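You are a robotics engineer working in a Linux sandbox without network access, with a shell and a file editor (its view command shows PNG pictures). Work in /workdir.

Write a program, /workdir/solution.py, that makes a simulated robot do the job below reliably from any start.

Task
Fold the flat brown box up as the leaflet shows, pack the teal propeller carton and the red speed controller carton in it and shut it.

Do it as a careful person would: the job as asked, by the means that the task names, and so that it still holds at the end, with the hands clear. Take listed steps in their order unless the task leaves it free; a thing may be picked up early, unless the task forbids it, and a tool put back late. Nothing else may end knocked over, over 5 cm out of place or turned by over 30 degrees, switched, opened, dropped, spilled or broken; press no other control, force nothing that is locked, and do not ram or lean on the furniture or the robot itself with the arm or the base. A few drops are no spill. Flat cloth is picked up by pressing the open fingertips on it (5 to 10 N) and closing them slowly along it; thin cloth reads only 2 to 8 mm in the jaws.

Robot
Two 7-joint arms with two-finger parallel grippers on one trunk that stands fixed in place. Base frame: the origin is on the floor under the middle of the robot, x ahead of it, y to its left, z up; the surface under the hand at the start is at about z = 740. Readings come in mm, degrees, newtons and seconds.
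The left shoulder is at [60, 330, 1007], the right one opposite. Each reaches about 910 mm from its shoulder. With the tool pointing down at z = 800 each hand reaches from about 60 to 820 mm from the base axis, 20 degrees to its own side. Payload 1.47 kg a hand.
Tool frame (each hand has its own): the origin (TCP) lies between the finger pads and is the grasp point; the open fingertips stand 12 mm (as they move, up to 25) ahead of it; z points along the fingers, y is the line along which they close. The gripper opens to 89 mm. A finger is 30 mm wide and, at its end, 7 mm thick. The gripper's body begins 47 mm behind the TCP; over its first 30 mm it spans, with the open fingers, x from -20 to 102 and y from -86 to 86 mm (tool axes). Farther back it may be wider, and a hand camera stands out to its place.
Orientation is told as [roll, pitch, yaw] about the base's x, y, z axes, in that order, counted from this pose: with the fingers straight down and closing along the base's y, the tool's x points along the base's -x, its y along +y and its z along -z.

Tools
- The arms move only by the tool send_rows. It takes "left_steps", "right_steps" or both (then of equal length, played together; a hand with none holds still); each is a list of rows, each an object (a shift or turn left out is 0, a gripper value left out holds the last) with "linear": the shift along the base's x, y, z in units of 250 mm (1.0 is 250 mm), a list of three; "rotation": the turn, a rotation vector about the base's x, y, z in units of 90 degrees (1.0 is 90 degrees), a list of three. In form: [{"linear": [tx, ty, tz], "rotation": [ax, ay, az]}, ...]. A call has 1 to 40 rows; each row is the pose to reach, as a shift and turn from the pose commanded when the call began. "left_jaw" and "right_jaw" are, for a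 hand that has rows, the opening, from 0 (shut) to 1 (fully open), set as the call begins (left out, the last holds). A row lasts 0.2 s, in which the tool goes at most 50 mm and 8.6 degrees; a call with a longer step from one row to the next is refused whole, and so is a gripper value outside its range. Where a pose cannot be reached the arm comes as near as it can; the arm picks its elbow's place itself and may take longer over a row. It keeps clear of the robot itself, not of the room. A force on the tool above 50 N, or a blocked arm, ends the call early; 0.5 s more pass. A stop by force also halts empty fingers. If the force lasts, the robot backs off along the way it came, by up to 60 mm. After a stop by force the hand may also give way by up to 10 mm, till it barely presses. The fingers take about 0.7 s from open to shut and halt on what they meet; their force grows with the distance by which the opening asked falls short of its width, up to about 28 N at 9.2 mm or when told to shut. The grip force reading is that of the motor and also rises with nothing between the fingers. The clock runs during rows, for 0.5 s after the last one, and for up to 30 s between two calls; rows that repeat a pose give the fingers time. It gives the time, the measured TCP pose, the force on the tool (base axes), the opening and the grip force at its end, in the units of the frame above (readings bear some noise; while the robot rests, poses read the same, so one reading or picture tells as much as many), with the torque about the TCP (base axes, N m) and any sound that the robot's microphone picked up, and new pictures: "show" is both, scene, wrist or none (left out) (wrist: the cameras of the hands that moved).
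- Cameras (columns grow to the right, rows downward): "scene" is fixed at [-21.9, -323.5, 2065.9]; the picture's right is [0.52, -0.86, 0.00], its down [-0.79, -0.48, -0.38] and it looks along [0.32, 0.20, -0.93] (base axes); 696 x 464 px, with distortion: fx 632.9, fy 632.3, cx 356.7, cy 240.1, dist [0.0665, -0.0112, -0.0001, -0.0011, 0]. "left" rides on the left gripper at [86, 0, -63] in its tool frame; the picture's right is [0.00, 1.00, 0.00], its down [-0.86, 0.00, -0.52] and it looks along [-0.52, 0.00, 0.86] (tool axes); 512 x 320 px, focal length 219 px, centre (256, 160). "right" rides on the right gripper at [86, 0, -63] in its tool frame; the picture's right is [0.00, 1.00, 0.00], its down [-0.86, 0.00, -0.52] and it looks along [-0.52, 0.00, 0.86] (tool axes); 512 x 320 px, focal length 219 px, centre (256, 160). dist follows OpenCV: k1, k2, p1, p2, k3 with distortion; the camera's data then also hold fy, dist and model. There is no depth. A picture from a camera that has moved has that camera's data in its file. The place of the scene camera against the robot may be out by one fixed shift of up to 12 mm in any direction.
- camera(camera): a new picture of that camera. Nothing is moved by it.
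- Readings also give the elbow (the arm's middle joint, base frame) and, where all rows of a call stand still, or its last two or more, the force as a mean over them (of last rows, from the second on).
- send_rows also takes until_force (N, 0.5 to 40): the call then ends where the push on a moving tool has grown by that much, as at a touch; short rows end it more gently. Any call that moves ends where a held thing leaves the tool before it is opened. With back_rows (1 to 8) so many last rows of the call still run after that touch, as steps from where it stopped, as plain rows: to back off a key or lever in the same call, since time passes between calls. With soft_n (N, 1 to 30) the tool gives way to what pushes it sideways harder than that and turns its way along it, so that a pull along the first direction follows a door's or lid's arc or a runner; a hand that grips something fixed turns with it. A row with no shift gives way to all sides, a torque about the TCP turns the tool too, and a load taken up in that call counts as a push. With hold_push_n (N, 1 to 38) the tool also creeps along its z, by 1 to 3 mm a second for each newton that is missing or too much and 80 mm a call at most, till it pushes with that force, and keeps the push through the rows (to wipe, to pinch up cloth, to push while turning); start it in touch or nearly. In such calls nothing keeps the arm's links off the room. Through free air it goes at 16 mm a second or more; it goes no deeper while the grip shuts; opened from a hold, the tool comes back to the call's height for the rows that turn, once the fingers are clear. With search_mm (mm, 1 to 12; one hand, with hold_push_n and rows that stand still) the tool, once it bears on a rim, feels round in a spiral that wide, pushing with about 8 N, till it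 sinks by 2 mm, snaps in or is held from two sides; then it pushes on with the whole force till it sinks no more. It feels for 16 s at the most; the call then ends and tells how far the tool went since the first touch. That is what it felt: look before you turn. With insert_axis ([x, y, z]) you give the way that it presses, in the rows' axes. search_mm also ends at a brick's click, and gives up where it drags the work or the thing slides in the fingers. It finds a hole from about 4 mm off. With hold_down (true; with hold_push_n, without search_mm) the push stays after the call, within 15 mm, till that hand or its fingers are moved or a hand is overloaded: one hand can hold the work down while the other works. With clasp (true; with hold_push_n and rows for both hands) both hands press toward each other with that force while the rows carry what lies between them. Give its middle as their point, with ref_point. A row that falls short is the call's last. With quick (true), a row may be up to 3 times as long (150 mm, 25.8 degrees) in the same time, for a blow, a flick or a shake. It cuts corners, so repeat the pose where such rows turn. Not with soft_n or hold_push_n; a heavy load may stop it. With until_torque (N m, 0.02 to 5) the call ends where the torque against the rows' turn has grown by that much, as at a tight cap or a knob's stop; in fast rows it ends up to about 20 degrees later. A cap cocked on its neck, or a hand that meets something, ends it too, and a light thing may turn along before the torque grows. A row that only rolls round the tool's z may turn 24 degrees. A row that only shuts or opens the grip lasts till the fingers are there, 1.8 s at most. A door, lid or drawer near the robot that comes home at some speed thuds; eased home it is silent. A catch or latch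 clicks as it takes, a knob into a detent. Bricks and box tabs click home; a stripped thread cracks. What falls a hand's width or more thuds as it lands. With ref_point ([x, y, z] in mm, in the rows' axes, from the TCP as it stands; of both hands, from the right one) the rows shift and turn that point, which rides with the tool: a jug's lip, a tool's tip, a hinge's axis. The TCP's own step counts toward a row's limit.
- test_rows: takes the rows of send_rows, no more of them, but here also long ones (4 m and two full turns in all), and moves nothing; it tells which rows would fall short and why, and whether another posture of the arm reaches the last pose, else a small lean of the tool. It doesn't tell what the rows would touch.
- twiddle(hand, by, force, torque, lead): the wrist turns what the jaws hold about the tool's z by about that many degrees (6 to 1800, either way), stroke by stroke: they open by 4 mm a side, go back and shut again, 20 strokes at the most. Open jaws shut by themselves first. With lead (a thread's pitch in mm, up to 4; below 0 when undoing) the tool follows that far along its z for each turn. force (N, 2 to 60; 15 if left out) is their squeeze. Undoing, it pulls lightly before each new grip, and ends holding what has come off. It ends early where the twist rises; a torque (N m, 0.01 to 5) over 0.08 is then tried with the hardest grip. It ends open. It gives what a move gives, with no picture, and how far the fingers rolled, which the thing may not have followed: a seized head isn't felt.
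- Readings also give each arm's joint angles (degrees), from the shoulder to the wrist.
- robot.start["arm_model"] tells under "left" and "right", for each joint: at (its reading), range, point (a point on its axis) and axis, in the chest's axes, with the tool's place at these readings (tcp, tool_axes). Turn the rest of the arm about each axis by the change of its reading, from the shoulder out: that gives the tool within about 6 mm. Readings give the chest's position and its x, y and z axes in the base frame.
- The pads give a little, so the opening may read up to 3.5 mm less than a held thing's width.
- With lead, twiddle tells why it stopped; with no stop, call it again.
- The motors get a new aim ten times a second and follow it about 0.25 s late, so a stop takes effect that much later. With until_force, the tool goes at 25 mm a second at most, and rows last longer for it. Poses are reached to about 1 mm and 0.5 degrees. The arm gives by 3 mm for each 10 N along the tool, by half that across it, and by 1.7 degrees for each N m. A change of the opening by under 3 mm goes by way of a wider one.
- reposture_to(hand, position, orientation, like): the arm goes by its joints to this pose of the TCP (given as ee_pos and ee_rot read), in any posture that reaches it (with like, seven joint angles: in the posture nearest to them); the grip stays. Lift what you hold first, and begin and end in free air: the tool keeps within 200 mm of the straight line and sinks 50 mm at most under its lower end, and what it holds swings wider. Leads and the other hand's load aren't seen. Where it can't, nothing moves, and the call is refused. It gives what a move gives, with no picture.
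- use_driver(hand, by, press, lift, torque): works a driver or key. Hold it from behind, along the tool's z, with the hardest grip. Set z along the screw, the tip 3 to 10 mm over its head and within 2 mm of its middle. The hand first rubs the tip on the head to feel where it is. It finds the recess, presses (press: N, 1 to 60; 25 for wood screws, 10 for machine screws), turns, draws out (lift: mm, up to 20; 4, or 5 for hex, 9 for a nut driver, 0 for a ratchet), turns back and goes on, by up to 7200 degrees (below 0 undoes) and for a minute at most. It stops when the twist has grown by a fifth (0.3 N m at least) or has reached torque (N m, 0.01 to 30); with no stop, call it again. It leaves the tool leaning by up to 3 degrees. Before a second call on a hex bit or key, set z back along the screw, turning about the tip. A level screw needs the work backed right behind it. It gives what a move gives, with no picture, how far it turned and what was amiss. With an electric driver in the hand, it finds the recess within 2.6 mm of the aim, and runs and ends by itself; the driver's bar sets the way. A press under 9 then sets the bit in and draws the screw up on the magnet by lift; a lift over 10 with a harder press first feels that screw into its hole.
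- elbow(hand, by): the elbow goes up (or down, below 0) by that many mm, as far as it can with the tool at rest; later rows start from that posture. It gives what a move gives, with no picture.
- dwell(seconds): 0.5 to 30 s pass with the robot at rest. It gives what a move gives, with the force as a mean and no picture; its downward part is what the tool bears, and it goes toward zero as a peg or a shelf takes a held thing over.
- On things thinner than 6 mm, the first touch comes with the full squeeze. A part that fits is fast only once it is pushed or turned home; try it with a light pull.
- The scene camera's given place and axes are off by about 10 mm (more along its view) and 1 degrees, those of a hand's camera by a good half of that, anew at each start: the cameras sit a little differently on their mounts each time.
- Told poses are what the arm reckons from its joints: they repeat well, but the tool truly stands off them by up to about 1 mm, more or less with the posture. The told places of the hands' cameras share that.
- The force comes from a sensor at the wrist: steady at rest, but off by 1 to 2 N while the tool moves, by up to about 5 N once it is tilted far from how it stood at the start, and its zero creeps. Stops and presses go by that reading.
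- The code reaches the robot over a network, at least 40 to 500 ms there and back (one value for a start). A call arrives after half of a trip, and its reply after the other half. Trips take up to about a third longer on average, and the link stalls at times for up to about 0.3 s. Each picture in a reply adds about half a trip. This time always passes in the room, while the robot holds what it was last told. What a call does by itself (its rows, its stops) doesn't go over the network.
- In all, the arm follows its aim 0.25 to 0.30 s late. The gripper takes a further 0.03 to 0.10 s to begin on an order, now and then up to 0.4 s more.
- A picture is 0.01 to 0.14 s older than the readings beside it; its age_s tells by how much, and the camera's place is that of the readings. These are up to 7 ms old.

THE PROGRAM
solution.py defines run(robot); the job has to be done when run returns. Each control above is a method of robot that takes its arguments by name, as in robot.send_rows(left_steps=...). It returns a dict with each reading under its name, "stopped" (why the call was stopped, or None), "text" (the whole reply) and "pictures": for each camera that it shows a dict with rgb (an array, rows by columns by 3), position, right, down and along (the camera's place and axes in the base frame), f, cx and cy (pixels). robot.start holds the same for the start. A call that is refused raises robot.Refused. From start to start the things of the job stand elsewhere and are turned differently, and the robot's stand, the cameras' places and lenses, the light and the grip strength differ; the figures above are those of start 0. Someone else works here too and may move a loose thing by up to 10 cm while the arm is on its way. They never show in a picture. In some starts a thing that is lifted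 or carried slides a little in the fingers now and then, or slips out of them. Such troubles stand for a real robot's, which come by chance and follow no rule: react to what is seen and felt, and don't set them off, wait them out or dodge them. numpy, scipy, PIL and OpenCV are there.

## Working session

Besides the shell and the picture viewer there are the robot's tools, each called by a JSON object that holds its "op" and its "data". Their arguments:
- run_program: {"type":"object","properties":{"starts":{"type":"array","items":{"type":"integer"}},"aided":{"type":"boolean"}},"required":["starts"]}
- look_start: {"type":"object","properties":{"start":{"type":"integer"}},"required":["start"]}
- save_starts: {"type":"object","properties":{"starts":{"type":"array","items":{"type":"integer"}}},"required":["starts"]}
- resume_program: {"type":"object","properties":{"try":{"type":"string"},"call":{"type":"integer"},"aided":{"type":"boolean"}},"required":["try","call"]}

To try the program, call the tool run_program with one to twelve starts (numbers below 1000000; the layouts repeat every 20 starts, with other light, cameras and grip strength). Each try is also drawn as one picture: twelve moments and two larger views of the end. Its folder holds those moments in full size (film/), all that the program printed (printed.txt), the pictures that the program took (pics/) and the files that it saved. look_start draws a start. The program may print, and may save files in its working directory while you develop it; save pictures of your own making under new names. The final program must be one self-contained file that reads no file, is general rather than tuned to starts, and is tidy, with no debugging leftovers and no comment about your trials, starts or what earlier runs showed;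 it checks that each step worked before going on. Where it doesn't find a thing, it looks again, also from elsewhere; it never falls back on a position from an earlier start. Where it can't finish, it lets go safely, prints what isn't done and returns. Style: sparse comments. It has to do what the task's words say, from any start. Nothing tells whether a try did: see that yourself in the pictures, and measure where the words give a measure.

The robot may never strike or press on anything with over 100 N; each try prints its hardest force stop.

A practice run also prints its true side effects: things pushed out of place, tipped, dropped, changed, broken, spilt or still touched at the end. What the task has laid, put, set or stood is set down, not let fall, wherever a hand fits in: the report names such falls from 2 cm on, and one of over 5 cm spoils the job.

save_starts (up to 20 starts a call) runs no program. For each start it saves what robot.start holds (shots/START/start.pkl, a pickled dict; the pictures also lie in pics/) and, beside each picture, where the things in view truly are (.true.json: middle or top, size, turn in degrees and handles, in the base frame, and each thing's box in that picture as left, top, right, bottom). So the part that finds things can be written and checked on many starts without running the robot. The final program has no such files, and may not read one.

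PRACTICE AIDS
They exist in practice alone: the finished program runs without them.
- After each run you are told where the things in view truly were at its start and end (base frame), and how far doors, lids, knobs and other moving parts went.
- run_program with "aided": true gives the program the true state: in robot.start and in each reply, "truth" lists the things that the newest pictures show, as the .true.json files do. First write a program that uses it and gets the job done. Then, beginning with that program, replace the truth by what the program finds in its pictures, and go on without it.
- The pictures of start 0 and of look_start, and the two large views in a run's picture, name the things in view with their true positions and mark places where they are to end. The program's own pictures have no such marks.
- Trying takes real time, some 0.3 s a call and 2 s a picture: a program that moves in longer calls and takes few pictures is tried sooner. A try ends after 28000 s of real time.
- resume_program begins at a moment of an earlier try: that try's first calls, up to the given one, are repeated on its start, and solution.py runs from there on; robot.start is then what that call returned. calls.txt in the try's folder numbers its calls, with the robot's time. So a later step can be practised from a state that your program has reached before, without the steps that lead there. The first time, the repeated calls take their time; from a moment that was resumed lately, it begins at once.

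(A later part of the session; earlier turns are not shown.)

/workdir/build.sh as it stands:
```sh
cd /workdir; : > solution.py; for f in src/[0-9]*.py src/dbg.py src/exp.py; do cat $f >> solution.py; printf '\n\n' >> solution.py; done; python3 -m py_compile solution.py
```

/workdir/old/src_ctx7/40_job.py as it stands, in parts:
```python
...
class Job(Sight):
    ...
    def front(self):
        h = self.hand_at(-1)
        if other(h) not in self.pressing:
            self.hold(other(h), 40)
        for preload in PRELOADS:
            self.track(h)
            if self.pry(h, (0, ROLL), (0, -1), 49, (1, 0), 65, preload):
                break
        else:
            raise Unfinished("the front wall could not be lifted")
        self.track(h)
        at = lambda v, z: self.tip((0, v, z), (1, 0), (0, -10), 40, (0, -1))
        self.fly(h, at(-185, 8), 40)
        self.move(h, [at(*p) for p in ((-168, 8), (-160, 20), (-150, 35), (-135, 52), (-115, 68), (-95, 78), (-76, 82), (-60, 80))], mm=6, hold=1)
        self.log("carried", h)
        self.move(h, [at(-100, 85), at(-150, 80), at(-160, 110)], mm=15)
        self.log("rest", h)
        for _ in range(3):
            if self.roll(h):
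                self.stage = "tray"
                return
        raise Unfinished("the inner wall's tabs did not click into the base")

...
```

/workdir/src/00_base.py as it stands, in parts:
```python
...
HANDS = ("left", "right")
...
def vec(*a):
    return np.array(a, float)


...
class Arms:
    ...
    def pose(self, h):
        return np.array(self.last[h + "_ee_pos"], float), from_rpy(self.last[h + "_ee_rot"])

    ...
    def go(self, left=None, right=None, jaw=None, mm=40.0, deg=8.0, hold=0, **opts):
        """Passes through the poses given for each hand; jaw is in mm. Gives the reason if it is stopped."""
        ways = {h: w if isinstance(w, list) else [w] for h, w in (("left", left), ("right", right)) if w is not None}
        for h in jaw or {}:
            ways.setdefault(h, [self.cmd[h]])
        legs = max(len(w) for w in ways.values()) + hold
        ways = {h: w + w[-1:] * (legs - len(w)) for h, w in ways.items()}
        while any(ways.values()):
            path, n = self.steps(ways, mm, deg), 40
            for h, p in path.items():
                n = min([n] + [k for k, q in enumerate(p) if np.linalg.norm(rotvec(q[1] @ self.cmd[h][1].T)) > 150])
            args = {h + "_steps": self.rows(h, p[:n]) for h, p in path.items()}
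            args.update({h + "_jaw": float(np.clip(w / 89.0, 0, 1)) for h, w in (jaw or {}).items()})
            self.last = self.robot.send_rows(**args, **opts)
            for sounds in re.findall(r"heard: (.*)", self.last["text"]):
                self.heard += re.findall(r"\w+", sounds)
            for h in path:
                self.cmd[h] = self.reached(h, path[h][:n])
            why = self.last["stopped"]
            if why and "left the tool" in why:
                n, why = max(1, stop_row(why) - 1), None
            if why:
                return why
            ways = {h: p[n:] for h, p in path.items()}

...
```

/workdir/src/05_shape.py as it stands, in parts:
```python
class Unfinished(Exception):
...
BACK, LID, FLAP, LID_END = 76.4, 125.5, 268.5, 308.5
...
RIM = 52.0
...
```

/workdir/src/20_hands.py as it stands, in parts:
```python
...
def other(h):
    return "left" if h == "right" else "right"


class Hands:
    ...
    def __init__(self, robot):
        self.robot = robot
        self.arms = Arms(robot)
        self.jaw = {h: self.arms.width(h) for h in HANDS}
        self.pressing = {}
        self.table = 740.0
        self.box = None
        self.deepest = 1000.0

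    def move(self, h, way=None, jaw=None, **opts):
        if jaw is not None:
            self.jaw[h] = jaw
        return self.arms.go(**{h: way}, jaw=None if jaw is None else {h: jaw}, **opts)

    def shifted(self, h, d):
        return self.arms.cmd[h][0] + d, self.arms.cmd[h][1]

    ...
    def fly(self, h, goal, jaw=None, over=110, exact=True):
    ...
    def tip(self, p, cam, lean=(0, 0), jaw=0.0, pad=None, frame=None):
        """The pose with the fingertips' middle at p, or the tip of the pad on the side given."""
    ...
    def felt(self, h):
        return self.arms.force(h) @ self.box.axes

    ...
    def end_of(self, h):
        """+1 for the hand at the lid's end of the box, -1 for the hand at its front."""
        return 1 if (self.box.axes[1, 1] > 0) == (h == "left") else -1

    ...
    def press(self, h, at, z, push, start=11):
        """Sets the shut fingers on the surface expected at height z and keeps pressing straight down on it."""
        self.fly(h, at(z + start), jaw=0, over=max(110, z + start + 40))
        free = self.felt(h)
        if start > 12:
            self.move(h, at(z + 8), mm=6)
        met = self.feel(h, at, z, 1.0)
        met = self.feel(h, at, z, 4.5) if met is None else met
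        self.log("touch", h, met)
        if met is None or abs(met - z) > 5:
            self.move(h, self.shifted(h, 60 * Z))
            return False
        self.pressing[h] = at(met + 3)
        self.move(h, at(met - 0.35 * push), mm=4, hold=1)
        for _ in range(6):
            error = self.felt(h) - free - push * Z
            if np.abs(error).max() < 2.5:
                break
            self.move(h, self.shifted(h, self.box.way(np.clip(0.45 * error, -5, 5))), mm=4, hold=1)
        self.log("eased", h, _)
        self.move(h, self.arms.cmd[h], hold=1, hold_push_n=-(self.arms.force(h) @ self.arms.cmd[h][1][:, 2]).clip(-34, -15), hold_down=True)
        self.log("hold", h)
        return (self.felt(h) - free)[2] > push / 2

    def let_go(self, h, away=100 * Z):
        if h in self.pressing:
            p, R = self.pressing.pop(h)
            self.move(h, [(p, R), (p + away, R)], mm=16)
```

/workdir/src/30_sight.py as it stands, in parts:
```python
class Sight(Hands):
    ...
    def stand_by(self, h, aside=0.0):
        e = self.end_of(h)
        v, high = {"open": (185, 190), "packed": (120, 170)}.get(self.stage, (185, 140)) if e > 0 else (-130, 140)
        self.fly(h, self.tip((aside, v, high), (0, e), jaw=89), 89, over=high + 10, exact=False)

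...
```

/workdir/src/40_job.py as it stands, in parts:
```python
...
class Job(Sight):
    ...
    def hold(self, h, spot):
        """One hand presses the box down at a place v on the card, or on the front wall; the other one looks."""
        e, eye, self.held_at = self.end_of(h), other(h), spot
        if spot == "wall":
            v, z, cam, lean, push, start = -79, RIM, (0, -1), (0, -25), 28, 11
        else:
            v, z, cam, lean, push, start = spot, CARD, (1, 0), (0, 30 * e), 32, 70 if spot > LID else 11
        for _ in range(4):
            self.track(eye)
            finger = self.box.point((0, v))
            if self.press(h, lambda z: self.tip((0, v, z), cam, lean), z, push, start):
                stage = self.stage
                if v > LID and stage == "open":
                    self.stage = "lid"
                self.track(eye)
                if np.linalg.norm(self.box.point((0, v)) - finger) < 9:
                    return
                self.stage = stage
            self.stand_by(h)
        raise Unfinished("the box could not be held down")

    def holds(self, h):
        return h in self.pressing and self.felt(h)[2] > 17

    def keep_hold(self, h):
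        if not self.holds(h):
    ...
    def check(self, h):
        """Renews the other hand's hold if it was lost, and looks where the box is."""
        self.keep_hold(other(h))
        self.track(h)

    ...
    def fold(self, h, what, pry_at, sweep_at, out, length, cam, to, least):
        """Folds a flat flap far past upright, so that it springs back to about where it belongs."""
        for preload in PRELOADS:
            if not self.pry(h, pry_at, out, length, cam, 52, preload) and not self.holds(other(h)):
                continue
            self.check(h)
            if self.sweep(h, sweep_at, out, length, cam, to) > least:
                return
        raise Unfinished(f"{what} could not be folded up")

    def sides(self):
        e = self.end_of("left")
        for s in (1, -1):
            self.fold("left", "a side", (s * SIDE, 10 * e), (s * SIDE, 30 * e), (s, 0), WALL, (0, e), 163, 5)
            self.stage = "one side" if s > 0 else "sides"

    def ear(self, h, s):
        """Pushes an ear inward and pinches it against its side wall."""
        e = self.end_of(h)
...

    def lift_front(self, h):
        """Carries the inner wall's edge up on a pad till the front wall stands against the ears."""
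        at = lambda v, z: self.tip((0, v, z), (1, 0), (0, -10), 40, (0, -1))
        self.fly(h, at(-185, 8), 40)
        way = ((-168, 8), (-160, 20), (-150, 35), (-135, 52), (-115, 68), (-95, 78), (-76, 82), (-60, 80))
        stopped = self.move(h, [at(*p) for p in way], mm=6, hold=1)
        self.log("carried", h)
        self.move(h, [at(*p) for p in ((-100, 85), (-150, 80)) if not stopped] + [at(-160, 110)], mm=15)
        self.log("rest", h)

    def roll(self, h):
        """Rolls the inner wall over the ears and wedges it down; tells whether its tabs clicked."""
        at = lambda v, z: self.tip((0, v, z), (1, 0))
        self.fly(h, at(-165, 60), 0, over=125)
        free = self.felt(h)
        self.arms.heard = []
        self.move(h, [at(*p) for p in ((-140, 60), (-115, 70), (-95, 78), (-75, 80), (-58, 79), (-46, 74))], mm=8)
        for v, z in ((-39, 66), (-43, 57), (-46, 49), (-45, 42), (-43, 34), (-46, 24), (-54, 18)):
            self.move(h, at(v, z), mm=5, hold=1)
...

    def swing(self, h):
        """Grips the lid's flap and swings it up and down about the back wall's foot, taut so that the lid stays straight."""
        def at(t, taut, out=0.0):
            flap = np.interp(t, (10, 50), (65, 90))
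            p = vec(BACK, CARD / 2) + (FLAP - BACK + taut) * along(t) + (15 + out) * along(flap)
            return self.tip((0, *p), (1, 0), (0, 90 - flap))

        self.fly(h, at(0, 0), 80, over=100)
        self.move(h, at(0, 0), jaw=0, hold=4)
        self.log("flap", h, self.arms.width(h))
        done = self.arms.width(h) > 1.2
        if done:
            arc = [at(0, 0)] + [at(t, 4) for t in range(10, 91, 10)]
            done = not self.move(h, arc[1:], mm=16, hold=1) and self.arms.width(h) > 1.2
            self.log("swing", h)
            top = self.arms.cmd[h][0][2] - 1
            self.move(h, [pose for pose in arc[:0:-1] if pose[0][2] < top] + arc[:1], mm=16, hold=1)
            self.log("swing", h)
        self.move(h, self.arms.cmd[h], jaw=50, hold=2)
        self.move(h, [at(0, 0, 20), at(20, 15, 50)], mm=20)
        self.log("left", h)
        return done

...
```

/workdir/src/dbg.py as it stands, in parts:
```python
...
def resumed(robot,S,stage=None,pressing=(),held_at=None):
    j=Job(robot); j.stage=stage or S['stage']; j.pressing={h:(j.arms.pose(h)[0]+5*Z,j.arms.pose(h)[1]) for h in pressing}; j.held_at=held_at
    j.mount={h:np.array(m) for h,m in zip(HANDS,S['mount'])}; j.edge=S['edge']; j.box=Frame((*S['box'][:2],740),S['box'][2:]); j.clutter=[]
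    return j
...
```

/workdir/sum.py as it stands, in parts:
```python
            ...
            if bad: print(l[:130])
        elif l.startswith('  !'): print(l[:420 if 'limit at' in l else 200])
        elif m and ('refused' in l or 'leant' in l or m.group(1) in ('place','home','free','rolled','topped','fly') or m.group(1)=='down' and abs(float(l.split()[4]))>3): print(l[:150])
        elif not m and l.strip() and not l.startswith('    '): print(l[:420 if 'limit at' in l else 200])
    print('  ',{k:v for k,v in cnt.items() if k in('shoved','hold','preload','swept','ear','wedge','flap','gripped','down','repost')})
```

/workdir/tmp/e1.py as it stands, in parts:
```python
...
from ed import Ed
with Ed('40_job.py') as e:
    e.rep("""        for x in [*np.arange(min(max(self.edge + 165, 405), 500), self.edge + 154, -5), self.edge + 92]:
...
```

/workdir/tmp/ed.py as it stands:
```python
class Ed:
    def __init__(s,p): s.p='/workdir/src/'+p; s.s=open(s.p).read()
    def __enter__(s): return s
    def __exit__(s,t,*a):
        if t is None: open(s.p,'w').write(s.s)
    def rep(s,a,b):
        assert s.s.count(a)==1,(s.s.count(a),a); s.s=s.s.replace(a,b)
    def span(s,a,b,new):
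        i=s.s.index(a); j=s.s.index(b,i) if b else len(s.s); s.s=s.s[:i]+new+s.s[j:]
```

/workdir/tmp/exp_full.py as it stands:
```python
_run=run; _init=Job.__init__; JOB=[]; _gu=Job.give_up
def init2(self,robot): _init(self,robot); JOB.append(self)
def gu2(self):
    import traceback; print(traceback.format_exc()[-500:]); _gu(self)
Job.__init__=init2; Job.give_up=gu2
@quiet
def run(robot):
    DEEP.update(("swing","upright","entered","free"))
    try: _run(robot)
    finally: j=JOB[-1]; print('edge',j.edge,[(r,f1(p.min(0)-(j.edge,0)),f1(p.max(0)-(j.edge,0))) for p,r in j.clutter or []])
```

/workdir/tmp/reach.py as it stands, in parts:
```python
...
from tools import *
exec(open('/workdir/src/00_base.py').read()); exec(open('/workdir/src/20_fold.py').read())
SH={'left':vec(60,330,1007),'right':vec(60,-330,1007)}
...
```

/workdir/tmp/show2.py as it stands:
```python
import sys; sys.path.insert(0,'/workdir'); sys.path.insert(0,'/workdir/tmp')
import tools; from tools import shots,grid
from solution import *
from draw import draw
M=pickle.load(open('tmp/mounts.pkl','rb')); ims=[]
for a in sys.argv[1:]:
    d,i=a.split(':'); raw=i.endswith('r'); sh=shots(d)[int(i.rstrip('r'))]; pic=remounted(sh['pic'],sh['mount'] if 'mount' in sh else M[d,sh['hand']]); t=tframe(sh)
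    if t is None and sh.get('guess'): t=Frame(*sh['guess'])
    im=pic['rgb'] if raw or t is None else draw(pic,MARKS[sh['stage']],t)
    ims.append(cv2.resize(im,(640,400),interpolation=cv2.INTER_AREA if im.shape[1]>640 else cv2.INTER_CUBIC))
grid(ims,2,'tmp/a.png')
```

```bash
cd /workdir && sed -n 1,110p src/12_marks.py; python3 tmp/show2.py 060_start54:33 060_start54:34 060_start54:35 060_start54:38
```

```text
PIECE = 32.0
# Kinds of mark: the channel, the half width of a dark band (0 for a step), the flanks, the usual contrast, a weight.
KINDS = {"crease": (0, 2, (5, 9), 0.026, 1.0), "double": (0, 5, (8, 12), 0.023, 0.8), "slot": (1, 1.5, (4, 7), 0.3, 0.8),
         "cut": (0, 0, (1, 7), 0.04, 0.4), "foot": (1, 0, (1, 4), 0.45, 0.7), "rim": (1, 0, (1, 4), 0.3, 0.5)}


def pieces(kind, axis, at, lo, hi, z=CARD, bright=1):
    """A line at u or v = at and its mirror image, as pieces: kind, axis across it, middle, bright side."""
    if axis == 1 and lo == 0:
        spots = np.linspace(PIECE / 2 - hi, hi - PIECE / 2, round(2 * hi / PIECE))
        return [(kind, 1, vec(u, at, z), bright) for u in spots]
    spots = np.linspace(lo + PIECE / 2, hi - PIECE / 2, max(1, round((hi - lo) / PIECE)))
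    if axis == 1:
        return [(kind, 1, vec(s * u, at, z), bright) for u in spots for s in (1, -1)]
    return [(kind, 0, vec(s * at, v, z), s * bright) for v in spots for s in (1, -1)]


def marks():
    """The lines that show at each stage of the folding."""
    front = pieces("double", 1, -128.5, 0, 80) + pieces("crease", 1, -77.3, 0, 26)
    inner = pieces("cut", 0, 83.8, -176, -138, 2) + pieces("slot", 1, -70.5, 31, 63)
    base = pieces("crease", 0, SIDE, -68, 68)
    sides = pieces("crease", 1, 73, 92, 134) + pieces("crease", 1, -73, 92, 134) + pieces("cut", 0, 136.6, -95, 95, 2)
    back, gap = pieces("crease", 1, 77, 0, 80), pieces("crease", 1, 77, 0, 26)
    lid = pieces("crease", 1, 126.6, 0, 80) + pieces("crease", 1, 269.4, 0, 70)
    wings = pieces("crease", 0, 81.6, 135, 262) + pieces("cut", 0, 124.8, 178, 248, 2)
    raised = pieces("foot", 0, 79.5, 140, 262, CARD, -1)
    feet, rims = pieces("foot", 0, 84.8, -62, 62, CARD, -1), pieces("rim", 0, 88, -66, 66, 51)
    wall, top = pieces("foot", 1, -67.8, 0, 78), pieces("foot", 1, -71, 0, 80, 51, -1)
    opened = feet + rims + wall + top + pieces("crease", 1, 124.5, 0, 80, 13)

    def half(flat, upright):
        return [p for p in flat if p[2][0] < 0] + [p for p in upright if p[2][0] > 0]

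    return {"flat": front + inner + base + sides + back + lid + wings,
            "one side": front + inner + half(base + sides, feet) + back + lid + wings,
            "sides": front + inner + feet + gap + lid + wings,
            "ears": front + feet + rims + gap + lid + wings,
            "tray": feet + rims + wall + gap + lid + wings,
            "lid": lid + wings,
            "one wing": lid + half(wings, raised),
            "wings": lid + raised,
            "open": opened,
            "packed": opened,
            "shut": SLIT + pieces("slot", 0, 85.5, -64, 64, 51) + pieces("foot", 1, 80, 0, 80, 51, -1)}


SLIT = pieces("slot", 1, -71, 0, 80, 51)
MARKS = marks()


def channels(pic):
    """A tint in which the bench's grain cancels and creases show, and the brightness; NaN on the black hands."""
    logs = np.log(np.float32(pic["rgb"]) + 3)
    light = (logs[..., 0] + logs[..., 1]) / 2
    image = np.dstack([light - 0.7 * logs[..., 2], light])
    warmth = cv2.blur(logs[..., 0] - logs[..., 2], (5, 5))
    black = (light < np.percentile(light, 80) - 1.3) & (warmth < np.median(warmth[light > np.median(light)]) + 0.1)
    image[cv2.dilate(cv2.morphologyEx(np.uint8(black), cv2.MORPH_OPEN, np.ones((7, 7))), np.ones((5, 5))) > 0] = np.nan
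    return image


def contrast(image, kind, axis, step):
    """The contrast of a mark of this kind across the axis at each place, as a part of the usual one."""
    channel, half, (lo, hi), usual, _ = KINDS[kind]
    n = math.ceil(hi / step) + 1
    xs = np.arange(-n, n + 1) * step

    def mean(a, b):
        k = np.float32(np.clip(np.minimum(xs - a, b - xs) / step + 0.5, 0, 1))
        return cv2.filter2D(image[..., channel], -1, (k / k.sum()).reshape((-1, 1) if axis == 0 else (1, -1)))

    before, after = mean(-hi, -lo), mean(lo, hi)
    return (np.minimum(before, after) - mean(-half, half) if half else after - before) / usual


def clarity(contrasts):
    return np.clip(2 * contrasts - 0.5, 0, 1)


def search(pic, marks, guess, spread, turns):
    """The frame, within spread mm of the guess and turned by one of the turns, whose marks show best."""
    image, step, best = channels(pic), 2.0, (-1e9, None)
    n = int(spread / step)
    middles = np.array([m[2] for m in marks])
    low, high = middles.min(0) - spread - 24, middles.max(0) + spread + 24
    us, vs = np.arange(low[0], high[0], step), np.arange(low[1], high[1], step)
    shifts = np.arange(-n, n + 1) * step
    for deg in turns:
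        frame = Frame(guess.origin, turn(Z, deg) @ guess.axes[:, 1])
        seen, shown, score = {}, {}, np.zeros((2 * n + 1, 2 * n + 1), np.float32)
        for kind, axis, (u, v, z), bright in marks:
            z = z if z > 5 else CARD
            if z not in seen:
                seen[z] = sample(pic, image, frame.point(mesh(us, vs, z)))
            key = kind, axis, z, 1 if KINDS[kind][1] else bright
            if key not in shown:
                k = np.full(round(PIECE / step) - 1, 1 / (round(PIECE / step) - 1), np.float32)
                smooth = cv2.filter2D(seen[z], -1, k.reshape((1, -1) if axis == 0 else (-1, 1)))
                shown[key] = KINDS[kind][4] * clarity(key[3] * np.nan_to_num(contrast(smooth, kind, axis, step)))
            i, j = round((u - low[0]) / step), round((v - low[1]) / step)
            score += shown[key][i - n:i + n + 1, j - n:j + n + 1]
        i, j = np.unravel_index(score.argmax(), score.shape)
        if score[i, j] > best[0]:
            best = score[i, j], Frame(frame.point((shifts[i], shifts[j])), frame.axes[:, 1])
    return best


def measure(pic, marks, frame, slack):
    """Where each mark shows within slack mm of its place: the mark, its offset, its weight."""
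```

View /workdir/tmp/a.png

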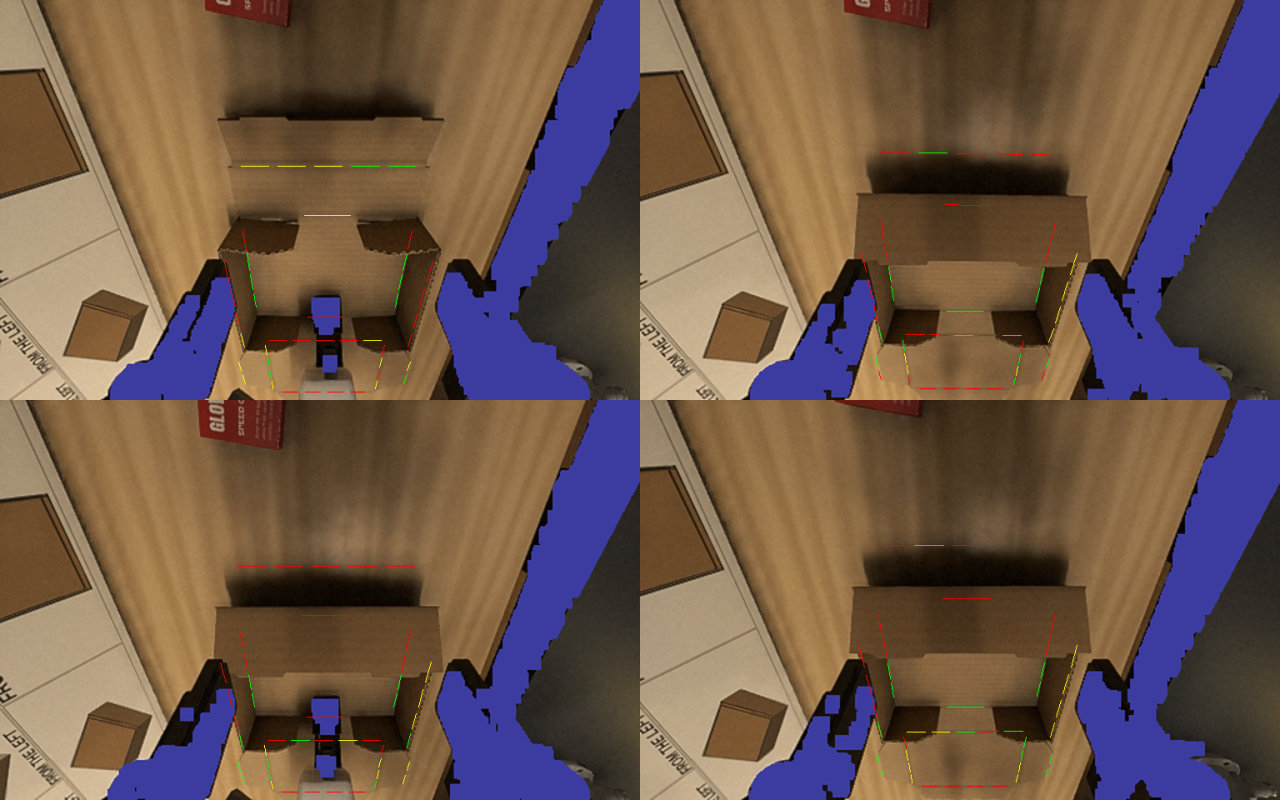

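```bash
cd /workdir && cat > tmp/e2.py <<'E'
import sys; sys.path.insert(0,'/workdir/tmp')
from ed import Ed
with Ed('00_base.py') as e:
    e.rep("""            self.last = self.robot.send_rows(**args, **opts)
""","""            idle = {h: self.pose(h) for h in HANDS if h not in path}
            self.last = self.robot.send_rows(**args, **opts)
""")
    e.rep("""            why = self.last["stopped"]
            if why and "left the tool" in why:""","""            why = self.last["stopped"]
            if why:
                self.cmd.update(idle)
            if why and "left the tool" in why:""")
with Ed('20_hands.py') as e:
    e.rep("""        self.pressing = {}
""","""        self.pressing = {}
        self.push = None
""")
    e.rep("""        return self.arms.go(**{h: way}, jaw=None if jaw is None else {h: jaw}, **opts)
""","""        why = self.arms.go(**{h: way}, jaw=None if jaw is None else {h: jaw}, **opts)
        if why and other(h) in self.pressing:  # a stop slackens both arms
            self.bear_down(other(h))
        return why
""")
    e.span("        self.pressing[h] = at(met + 3)","    def let_go(","""        self.pressing[h], self.push = at(met + 3), free + push * Z
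        self.move(h, at(met - 0.35 * push), mm=4, hold=1)
        self.bear_down(h)
        self.log("hold", h)
        return self.holds(h)

    def bear_down(self, h):
        for _ in range(7):
            error = self.felt(h) - self.push
            if np.abs(error).max() < 2.5:
                break
            self.move(h, self.shifted(h, self.box.way(np.clip(0.4 * error, -5, 5))), mm=4, hold=1)
        self.log("eased", h, _)

    def holds(self, h):
        return h in self.pressing and self.felt(h)[2] > self.push[2] - 14

""")
with Ed('12_marks.py') as e:
    e.rep("""            "tray":""","""            "front up": feet + rims + gap + lid + wings,
            "tray":""")
with Ed('40_job.py') as e:
    e.rep("""    def holds(self, h):
        return h in self.pressing and self.felt(h)[2] > 17

""","")
    e.rep("""        e, eye, self.held_at = self.end_of(h), other(h), spot
""","""        e, eye, self.held_at = self.end_of(h), h if self.stage == "front up" else other(h), spot
""")
    e.rep("""                stage = self.stage
                if v > LID""","""                if eye == h:
                    return
                stage = self.stage
                if v > LID""")
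    e.span("        for _ in range(4):\n            self.check(h)\n            self.lift_front","    def lift_front","""        self.check(h)
        self.lift_front(h)
        way = ((-165, 60), (-140, 60), (-115, 70), (-95, 78), (-75, 80), (-58, 79), (-46, 74), (-39, 66), (-43, 57))
        for _ in range(4):
            if self.roll(h, way):
                return
            self.stage = "front up"
            self.stand_by(h)
            self.hold(other(h), 40)
            way = ((-165, 55), (-135, 55), (-110, 62), (-85, 63), (-65, 60), (-50, 56))  # the inner wall now stays bent
        raise Unfinished("the inner wall's tabs did not click into the base")

""")
    e.rep("""        stopped = self.move(h, [at(*p) for p in way], mm=6, hold=1)
""","""        self.move(h, [at(*p) for p in way], mm=6, hold=1)
""")
    e.rep("""[at(*p) for p in ((-100, 85), (-150, 80)) if not stopped] + [at(-160, 110)]""","""[at(-100, 85), at(-150, 80), at(-160, 110)]""")
    e.span("    def roll(self, h):","    def swing(","""    def roll(self, h, way):
        \"\"\"Rolls the inner wall over the ears along the way and wedges it down; tells whether its tabs clicked.\"\"\"
        at = lambda v, z: self.tip((0, v, z), (1, 0))
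        self.fly(h, at(*way[0]), 0, over=125)
        free = self.felt(h)
        self.arms.heard = []
        self.move(h, [at(*p) for p in way[1:-2]], mm=8)
        for v, z in (*way[-2:], (-46, 49), (-45, 42), (-43, 34), (-46, 24), (-54, 18)):
            self.move(h, at(v, z), mm=5, hold=1)
            self.log("roll", h, v, z)
            if 30 < z < 56 and (self.felt(h) - free)[2] > 13 or not self.holds(other(h)):
                break
        else:
            for _ in range(20):
                _, out, down = self.felt(h) - free
                if self.arms.heard.count("click") > 1 or down > 38 or not self.holds(other(h)):
                    break
                lack = 13 + 0.3 * down - out
                v -= np.clip(lack * 0.9, -2, 8)
                z -= 0 if lack > 4 else 3 if down < 20 else 2
                if self.move(h, at(v, z), mm=4, hold=1):
                    break
                self.log("wedge", h, v, z)
        self.move(h, [at(v + 4, z + 8), at(-36, max(z + 12, 40)), at(-40, 120)], mm=10)
        self.log("rolled", h, self.arms.heard)
        clicks = self.arms.heard.count("click")
        if clicks:
            self.stage = "tray"
        if clicks == 1:
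            self.check(h)
            self.fly(h, at(-74, RIM + 20), 0, over=125)
            self.move(h, at(-74, RIM - 10), mm=3, hold=1, until_force=30)
            self.move(h, at(-74, 120), mm=20)
            self.log("topped", h, self.arms.heard)
        return clicks > 0

""")
s=open('/workdir/src/dbg.py').read()
s=s.replace("j.held_at=held_at\n","j.held_at=held_at; j.push=vec(0,0,31)\n")
open('/workdir/src/dbg.py','w').write(s)
E
python3 tmp/e2.py && cat > src/exp.py <<'E'
S={'mount': [[-3.08, -2.79, -5.64, 0.59, -0.31, -0.48], [-7.04, -1.93, -7.45, -0.2, 0.04, 0.11]], 'edge': 218.8572826339491, 'stage': 'ears', 'box': [393.8, 93.1, 0.0052, 1.0]}
@quiet
def run(robot):
    j=resumed(robot,S,pressing=['left'],held_at=40); j.jaw['right']=0; h='right'
    j.stage='front up'; j.stand_by(h); j.hold('left',40)
    print(j.roll(h,((-165, 55), (-135, 55), (-110, 62), (-85, 63), (-65, 60), (-50, 56))))
E
bash build.sh; sed -n 246,252p runs/060_start54/calls.txt
```

```text
246 385.2 s send_rows
247 386.4 s send_rows
248 387.6 s send_rows
249 390.9 s send_rows
250 393.4 s send_rows
251 394.1 s send_rows
252 397.4 s send_rows
```

{"op": "resume_program", "data": {"try": "060_start54", "call": 249, "aided": true}}

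```text
start 54: the program ran to its end; ended at 451 s after 39 calls; force stops 1, the hardest at 50 N; side effects: spares box is still touched; picture: runs/064_start54/film.png
truly, at the start (base frame, mm): flat brown box middle [394.0, 178.0, 741.0], turned 24.0 degrees; teal propeller carton middle [321.0, -86.0, 750.0], turned -62.0 degrees; flat brown box inside top [393.0, 179.0, 743.0], turned 24.0 degrees; red speed controller carton middle [534.0, -105.0, 750.0], turned -101.0 degrees; flat brown box inner wall middle [459.0, 35.0, 741.0], turned to -0.0 degrees (shut 90.0, open 0.0); flat brown box back wall middle [352.0, 270.0, 741.0], turned to -0.0 degrees (shut 90.0, open 0.0); box leaflet middle [686.0, 23.0, 873.0], turned -93.0 degrees; flat brown box wall top middle [447.0, 60.0, 741.0], turned to -0.0 degrees (shut 90.0, open 0.0); flat brown box right back ear middle [454.0, 315.0, 741.0], turned to 0.0 degrees (shut 90.0, open 0.0); flat brown box left front ear middle [335.0, 39.0, 741.0], turned to -0.0 degrees (shut 90.0, open 0.0); flat brown box front wall middle [436.0, 86.0, 741.0], turned to -0.0 degrees (shut 90.0, open 0.0); flat brown box lid middle [313.0, 358.0, 741.0], turned to -0.0 degrees (shut 90.0, open 0.0); flat brown box right side middle [495.0, 224.0, 741.0], turned to -0.0 degrees (shut 90.0, open 0.0); flat brown box left back ear middle [251.0, 224.0, 741.0], turned to 0.0 degrees (shut 90.0, open 0.0); flat brown box right lid wing middle [403.0, 402.0, 741.0], turned to 0.0 degrees (shut 90.0, open 0.0); flat brown box left side middle [293.0, 132.0, 741.0], turned to 0.0 degrees (shut 90.0, open 0.0)
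truly, at the end (base frame, mm): flat brown box middle [395.0, 79.0, 741.0], turned -2.0 degrees; teal propeller carton middle [388.0, -276.0, 750.0], turned -62.0 degrees; flat brown box inside top [395.0, 81.0, 743.0], turned -2.0 degrees; red speed controller carton middle [440.0, -168.0, 750.0], turned -100.0 degrees; flat brown box back wall middle [398.0, 181.0, 741.0], turned to 0.2 degrees (shut 90.0, open 0.0); flat brown box left back ear middle [338.0, 153.0, 766.0], turned to 92.9 degrees (shut 90.0, open 0.0); flat brown box right back ear middle [456.0, 149.0, 766.0], turned to 94.2 degrees (shut 90.0, open 0.0); flat brown box wall top middle [393.0, 6.0, 791.0], turned to 78.5 degrees (shut 90.0, open 0.0); flat brown box left side middle [309.0, 82.0, 766.0], turned to 90.2 degrees (shut 90.0, open 0.0); flat brown box right side middle [482.0, 77.0, 766.0], turned to 90.2 degrees (shut 90.0, open 0.0); flat brown box inner wall middle [393.0, 10.0, 768.0], turned to 100.5 degrees (shut 90.0, open 0.0); flat brown box front wall middle [393.0, 3.0, 766.0], turned to 89.5 degrees (shut 90.0, open 0.0); flat brown box right front ear middle [450.0, 4.0, 766.0], turned to 89.6 degrees (shut 90.0, open 0.0); flat brown box left front ear middle [336.0, 7.0, 766.0], turned to 89.6 degrees (shut 90.0, open 0.0); flat brown box lid middle [401.0, 277.0, 742.0], turned to -0.2 degrees (shut 90.0, open 0.0); flat brown box left lid wing middle [300.0, 282.0, 742.0], turned to 0.0 degrees (shut 90.0, open 0.0)
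truly, parts that move: flat brown box inner wall turns from 90 (shut) to 0 (open) degrees: -0 at the start, -0 to 132.9 on the way, 100.5 at the end; flat brown box back wall turns from 90 (shut) to 0 (open) degrees: -0 at the start, -0 to 0.4 on the way, 0.2 at the end; flat brown box wall top turns from 90 (shut) to 0 (open) degrees: -0 at the start, -0 to 80.4 on the way, 78.5 at the end; flat brown box right back ear turns from 90 (shut) to 0 (open) degrees: 0 at the start, 0 to 94.4 on the way, 94.2 at the end; flat brown box left front ear turns from 90 (shut) to 0 (open) degrees: -0 at the start, -0 to 102 on the way, 89.6 at the end; flat brown box front wall turns from 90 (shut) to 0 (open) degrees: -0 at the start, -0 to 91.4 on the way, 89.5 at the end; flat brown box lid turns from 90 (shut) to 0 (open) degrees: -0 at the start, -0.5 to -0 on the way, -0.2 at the end; flat brown box right side turns from 90 (shut) to 0 (open) degrees: -0 at the start, -0 to 90.2 on the way, 90.2 at the end
```

```bash
cd /workdir && cut -c1-170 runs/$(ls runs | tail -1)/log.txt
```

```text
   see 0 l front up [395.7 81.0 -1.0] 27.0 [11.8 10.2] err [-0.3 -1.0 0.4]
410s touch l 3.5  [-1.2 39.5 3.5] F [-2.7 1.6 9.7] sL=86 sR=86 efL=88 efR=88 ebL=93 ebR=94 fw=50 top=10 in=69 box [-0.7 1.0] 0 
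414s eased l 3  [-0.8 39.4 2.9] F [-0.1 -0.3 30.1]  box [-0.7 1.0] 0 
414s hold l  [-0.8 39.4 2.9] F [-0.1 -0.3 30.1]  box [-0.7 1.0] 0 
424s roll r -65 60  [-0.5 -65.4 60.2] F [-0.5 -1.0 0.7] fw=80 top=13 in=82 H [-0.1 -0.3 29.8] [-1.0 51.9 23.9] box [-0.7 1.0] 0 
426s roll r -50 56  [0.0 -50.0 56.6] F [0.4 -0.6 1.2] fw=84 in=86 H [-0.4 -0.3 30.0] [-1.0 51.9 23.9] box [-0.7 1.0] 0 
427s roll r -46 49  [-0.5 -46.3 48.9] F [-0.6 -0.3 1.2] top=16 in=99 H [-0.1 -0.2 29.7] [-1.0 51.9 23.9] box [-0.7 1.0] 0 
428s roll r -45 42  [-0.2 -44.8 43.3] F [0.1 -0.2 2.9] in=106 H [-0.1 -0.2 29.9] [-1.0 51.9 23.9] box [-0.7 1.0] 0 
429s roll r -43 34  [-0.4 -42.7 35.2] F [0.6 1.0 2.3] sL=88 sR=88 fw=86 top=18 in=114 H [-0.2 -0.4 29.8] [-1.0 51.9 23.9] box [-0.7 1.0] 0 
431s roll r -46 24  [-0.0 -43.8 26.8] F [0.3 2.3 3.5] fw=89 top=21 in=126 H [0.0 -0.4 29.9] [-1.0 51.9 23.9] box [-0.7 1.0] 0 
432s roll r -54 18  [0.0 -47.5 23.3] F [-0.8 7.8 5.6] sL=89 sR=89 efL=90 efR=90 fw=90 top=26 in=133 H [0.1 -0.6 29.7] [-1.0 51.9 23.9] box [-0.7 1.0] 0 
433s wedge r -60.1 18  [-0.4 -49.4 22.4] F [1.3 15.5 0.9] top=29 H [-0.1 -2.6 29.4] [-1.1 51.0 24.0] box [-0.7 -0.0] -1 
434s wedge r -58.1 15  [-0.4 -50.1 21.9] F [-1.4 9.5 7.8] top=32 in=131 H [0.3 -2.5 29.0] [-1.1 50.9 24.0] box [-0.7 -0.0] -1 
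435s wedge r -63.3 15  [-0.3 -51.3 21.3] F [0.7 16.4 3.4] top=37 H [0.2 -3.2 28.9] [-1.1 50.7 24.0] box [-0.7 -1.0] -1 
436s wedge r -61.3 12  [-0.4 -52.1 20.2] F [-1.7 11.0 8.8] top=41 in=128 H [0.5 -3.2 29.0] [-1.1 50.6 24.0] box [-0.7 -1.0] -1 
438s wedge r -65.5 12  [-0.2 -53.7 19.0] F [0.0 15.8 5.9] top=46 H [0.3 -3.6 28.9] [-1.1 50.5 24.0] box [-0.7 -1.0] -1 
438s wedge r -64.5 9  [-0.1 -55.1 16.8] F [-0.8 12.3 7.7] top=52 in=124 H [0.4 -3.6 28.8] [-1.0 50.3 24.2] box [-0.7 -1.0] -1 
440s wedge r -67.1 6  [0.1 -55.5 14.4] F [-0.4 15.6 7.8] top=56 in=122 H [0.3 -3.7 28.9] [-1.0 50.3 24.2] box [-0.7 -1.0] -1 
441s wedge r -66.8 3  [0.2 -55.7 13.5] F [-2.2 12.4 12.5] top=58 H [0.8 -3.8 28.6] [-1.0 50.2 24.2] box [-0.7 -1.0] -1 
442s wedge r -70.7 3  [0.3 -55.8 13.5] F [-0.6 19.2 10.4] in=120 H [0.5 -4.3 28.6] [-1.0 50.1 24.2] box [-0.7 -1.0] -1 
443s wedge r -68.7 0  [0.3 -56.0 13.3] F [-3.0 14.2 15.7] top=60 H [0.8 -4.3 28.5] [-1.0 50.0 24.2] box [-0.7 -1.0] -1 
444s wedge r -71.8 -3  [0.4 -55.9 12.8] F [-3.3 17.3 19.0] top=64 in=116 H [0.9 -4.4 28.3] [-1.0 49.9 24.2] box [-0.7 -1.0] -1 
445s wedge r -72.9 -6  [0.8 -56.1 12.2] F [-4.7 16.9 24.1] top=70 in=109 H [1.0 -4.6 28.1] [-1.0 49.9 24.2] box [-0.7 -1.0] -1 
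446s wedge r -75.9 -8  [0.9 -56.0 12.1] F [-4.7 21.0 24.7] top=72 in=107 H [1.1 -4.8 28.0] [-1.0 49.8 24.2] box [-0.7 -2.0] -1 
447s wedge r -75.2 -10  [0.5 -56.0 11.0] F [-6.0 18.2 28.3] top=80 in=99 H [1.3 -4.9 27.9] [-0.9 49.6 24.2] box [-0.7 -2.0] -1 
451s rolled r ['click', 'click']  [-0.5 -40.1 120.0] F [0.2 0.5 -0.4] top=78 H [0.8 -4.7 28.4] [-0.8 49.6 24.2] box [-0.7 -2.0] -1 
True
{}{}
```

```bash
cd /workdir && cp tmp/exp_full.py src/exp.py && bash build.sh && sed -i "s/elif l.startswith('  !'): print(l\[:420 if 'limit at' in l else 200\])/elif l.startswith('  !'): print(l[:130])/; s/in ('place','home','free','rolled','topped','fly')/in ('place','home','topped','fly')/; s/elif not m and l.strip() and not l.startswith('    '): print(l\[:420 if 'limit at' in l else 200\])/elif not m and l.strip() and not l.startswith('    '): print(l[:40 if l.startswith('edge') else 170])/" sum.py && sed -i "s/'flap','gripped'/'flap','rolled','eased','gripped'/" sum.py && echo ok
```

```text
ok
```

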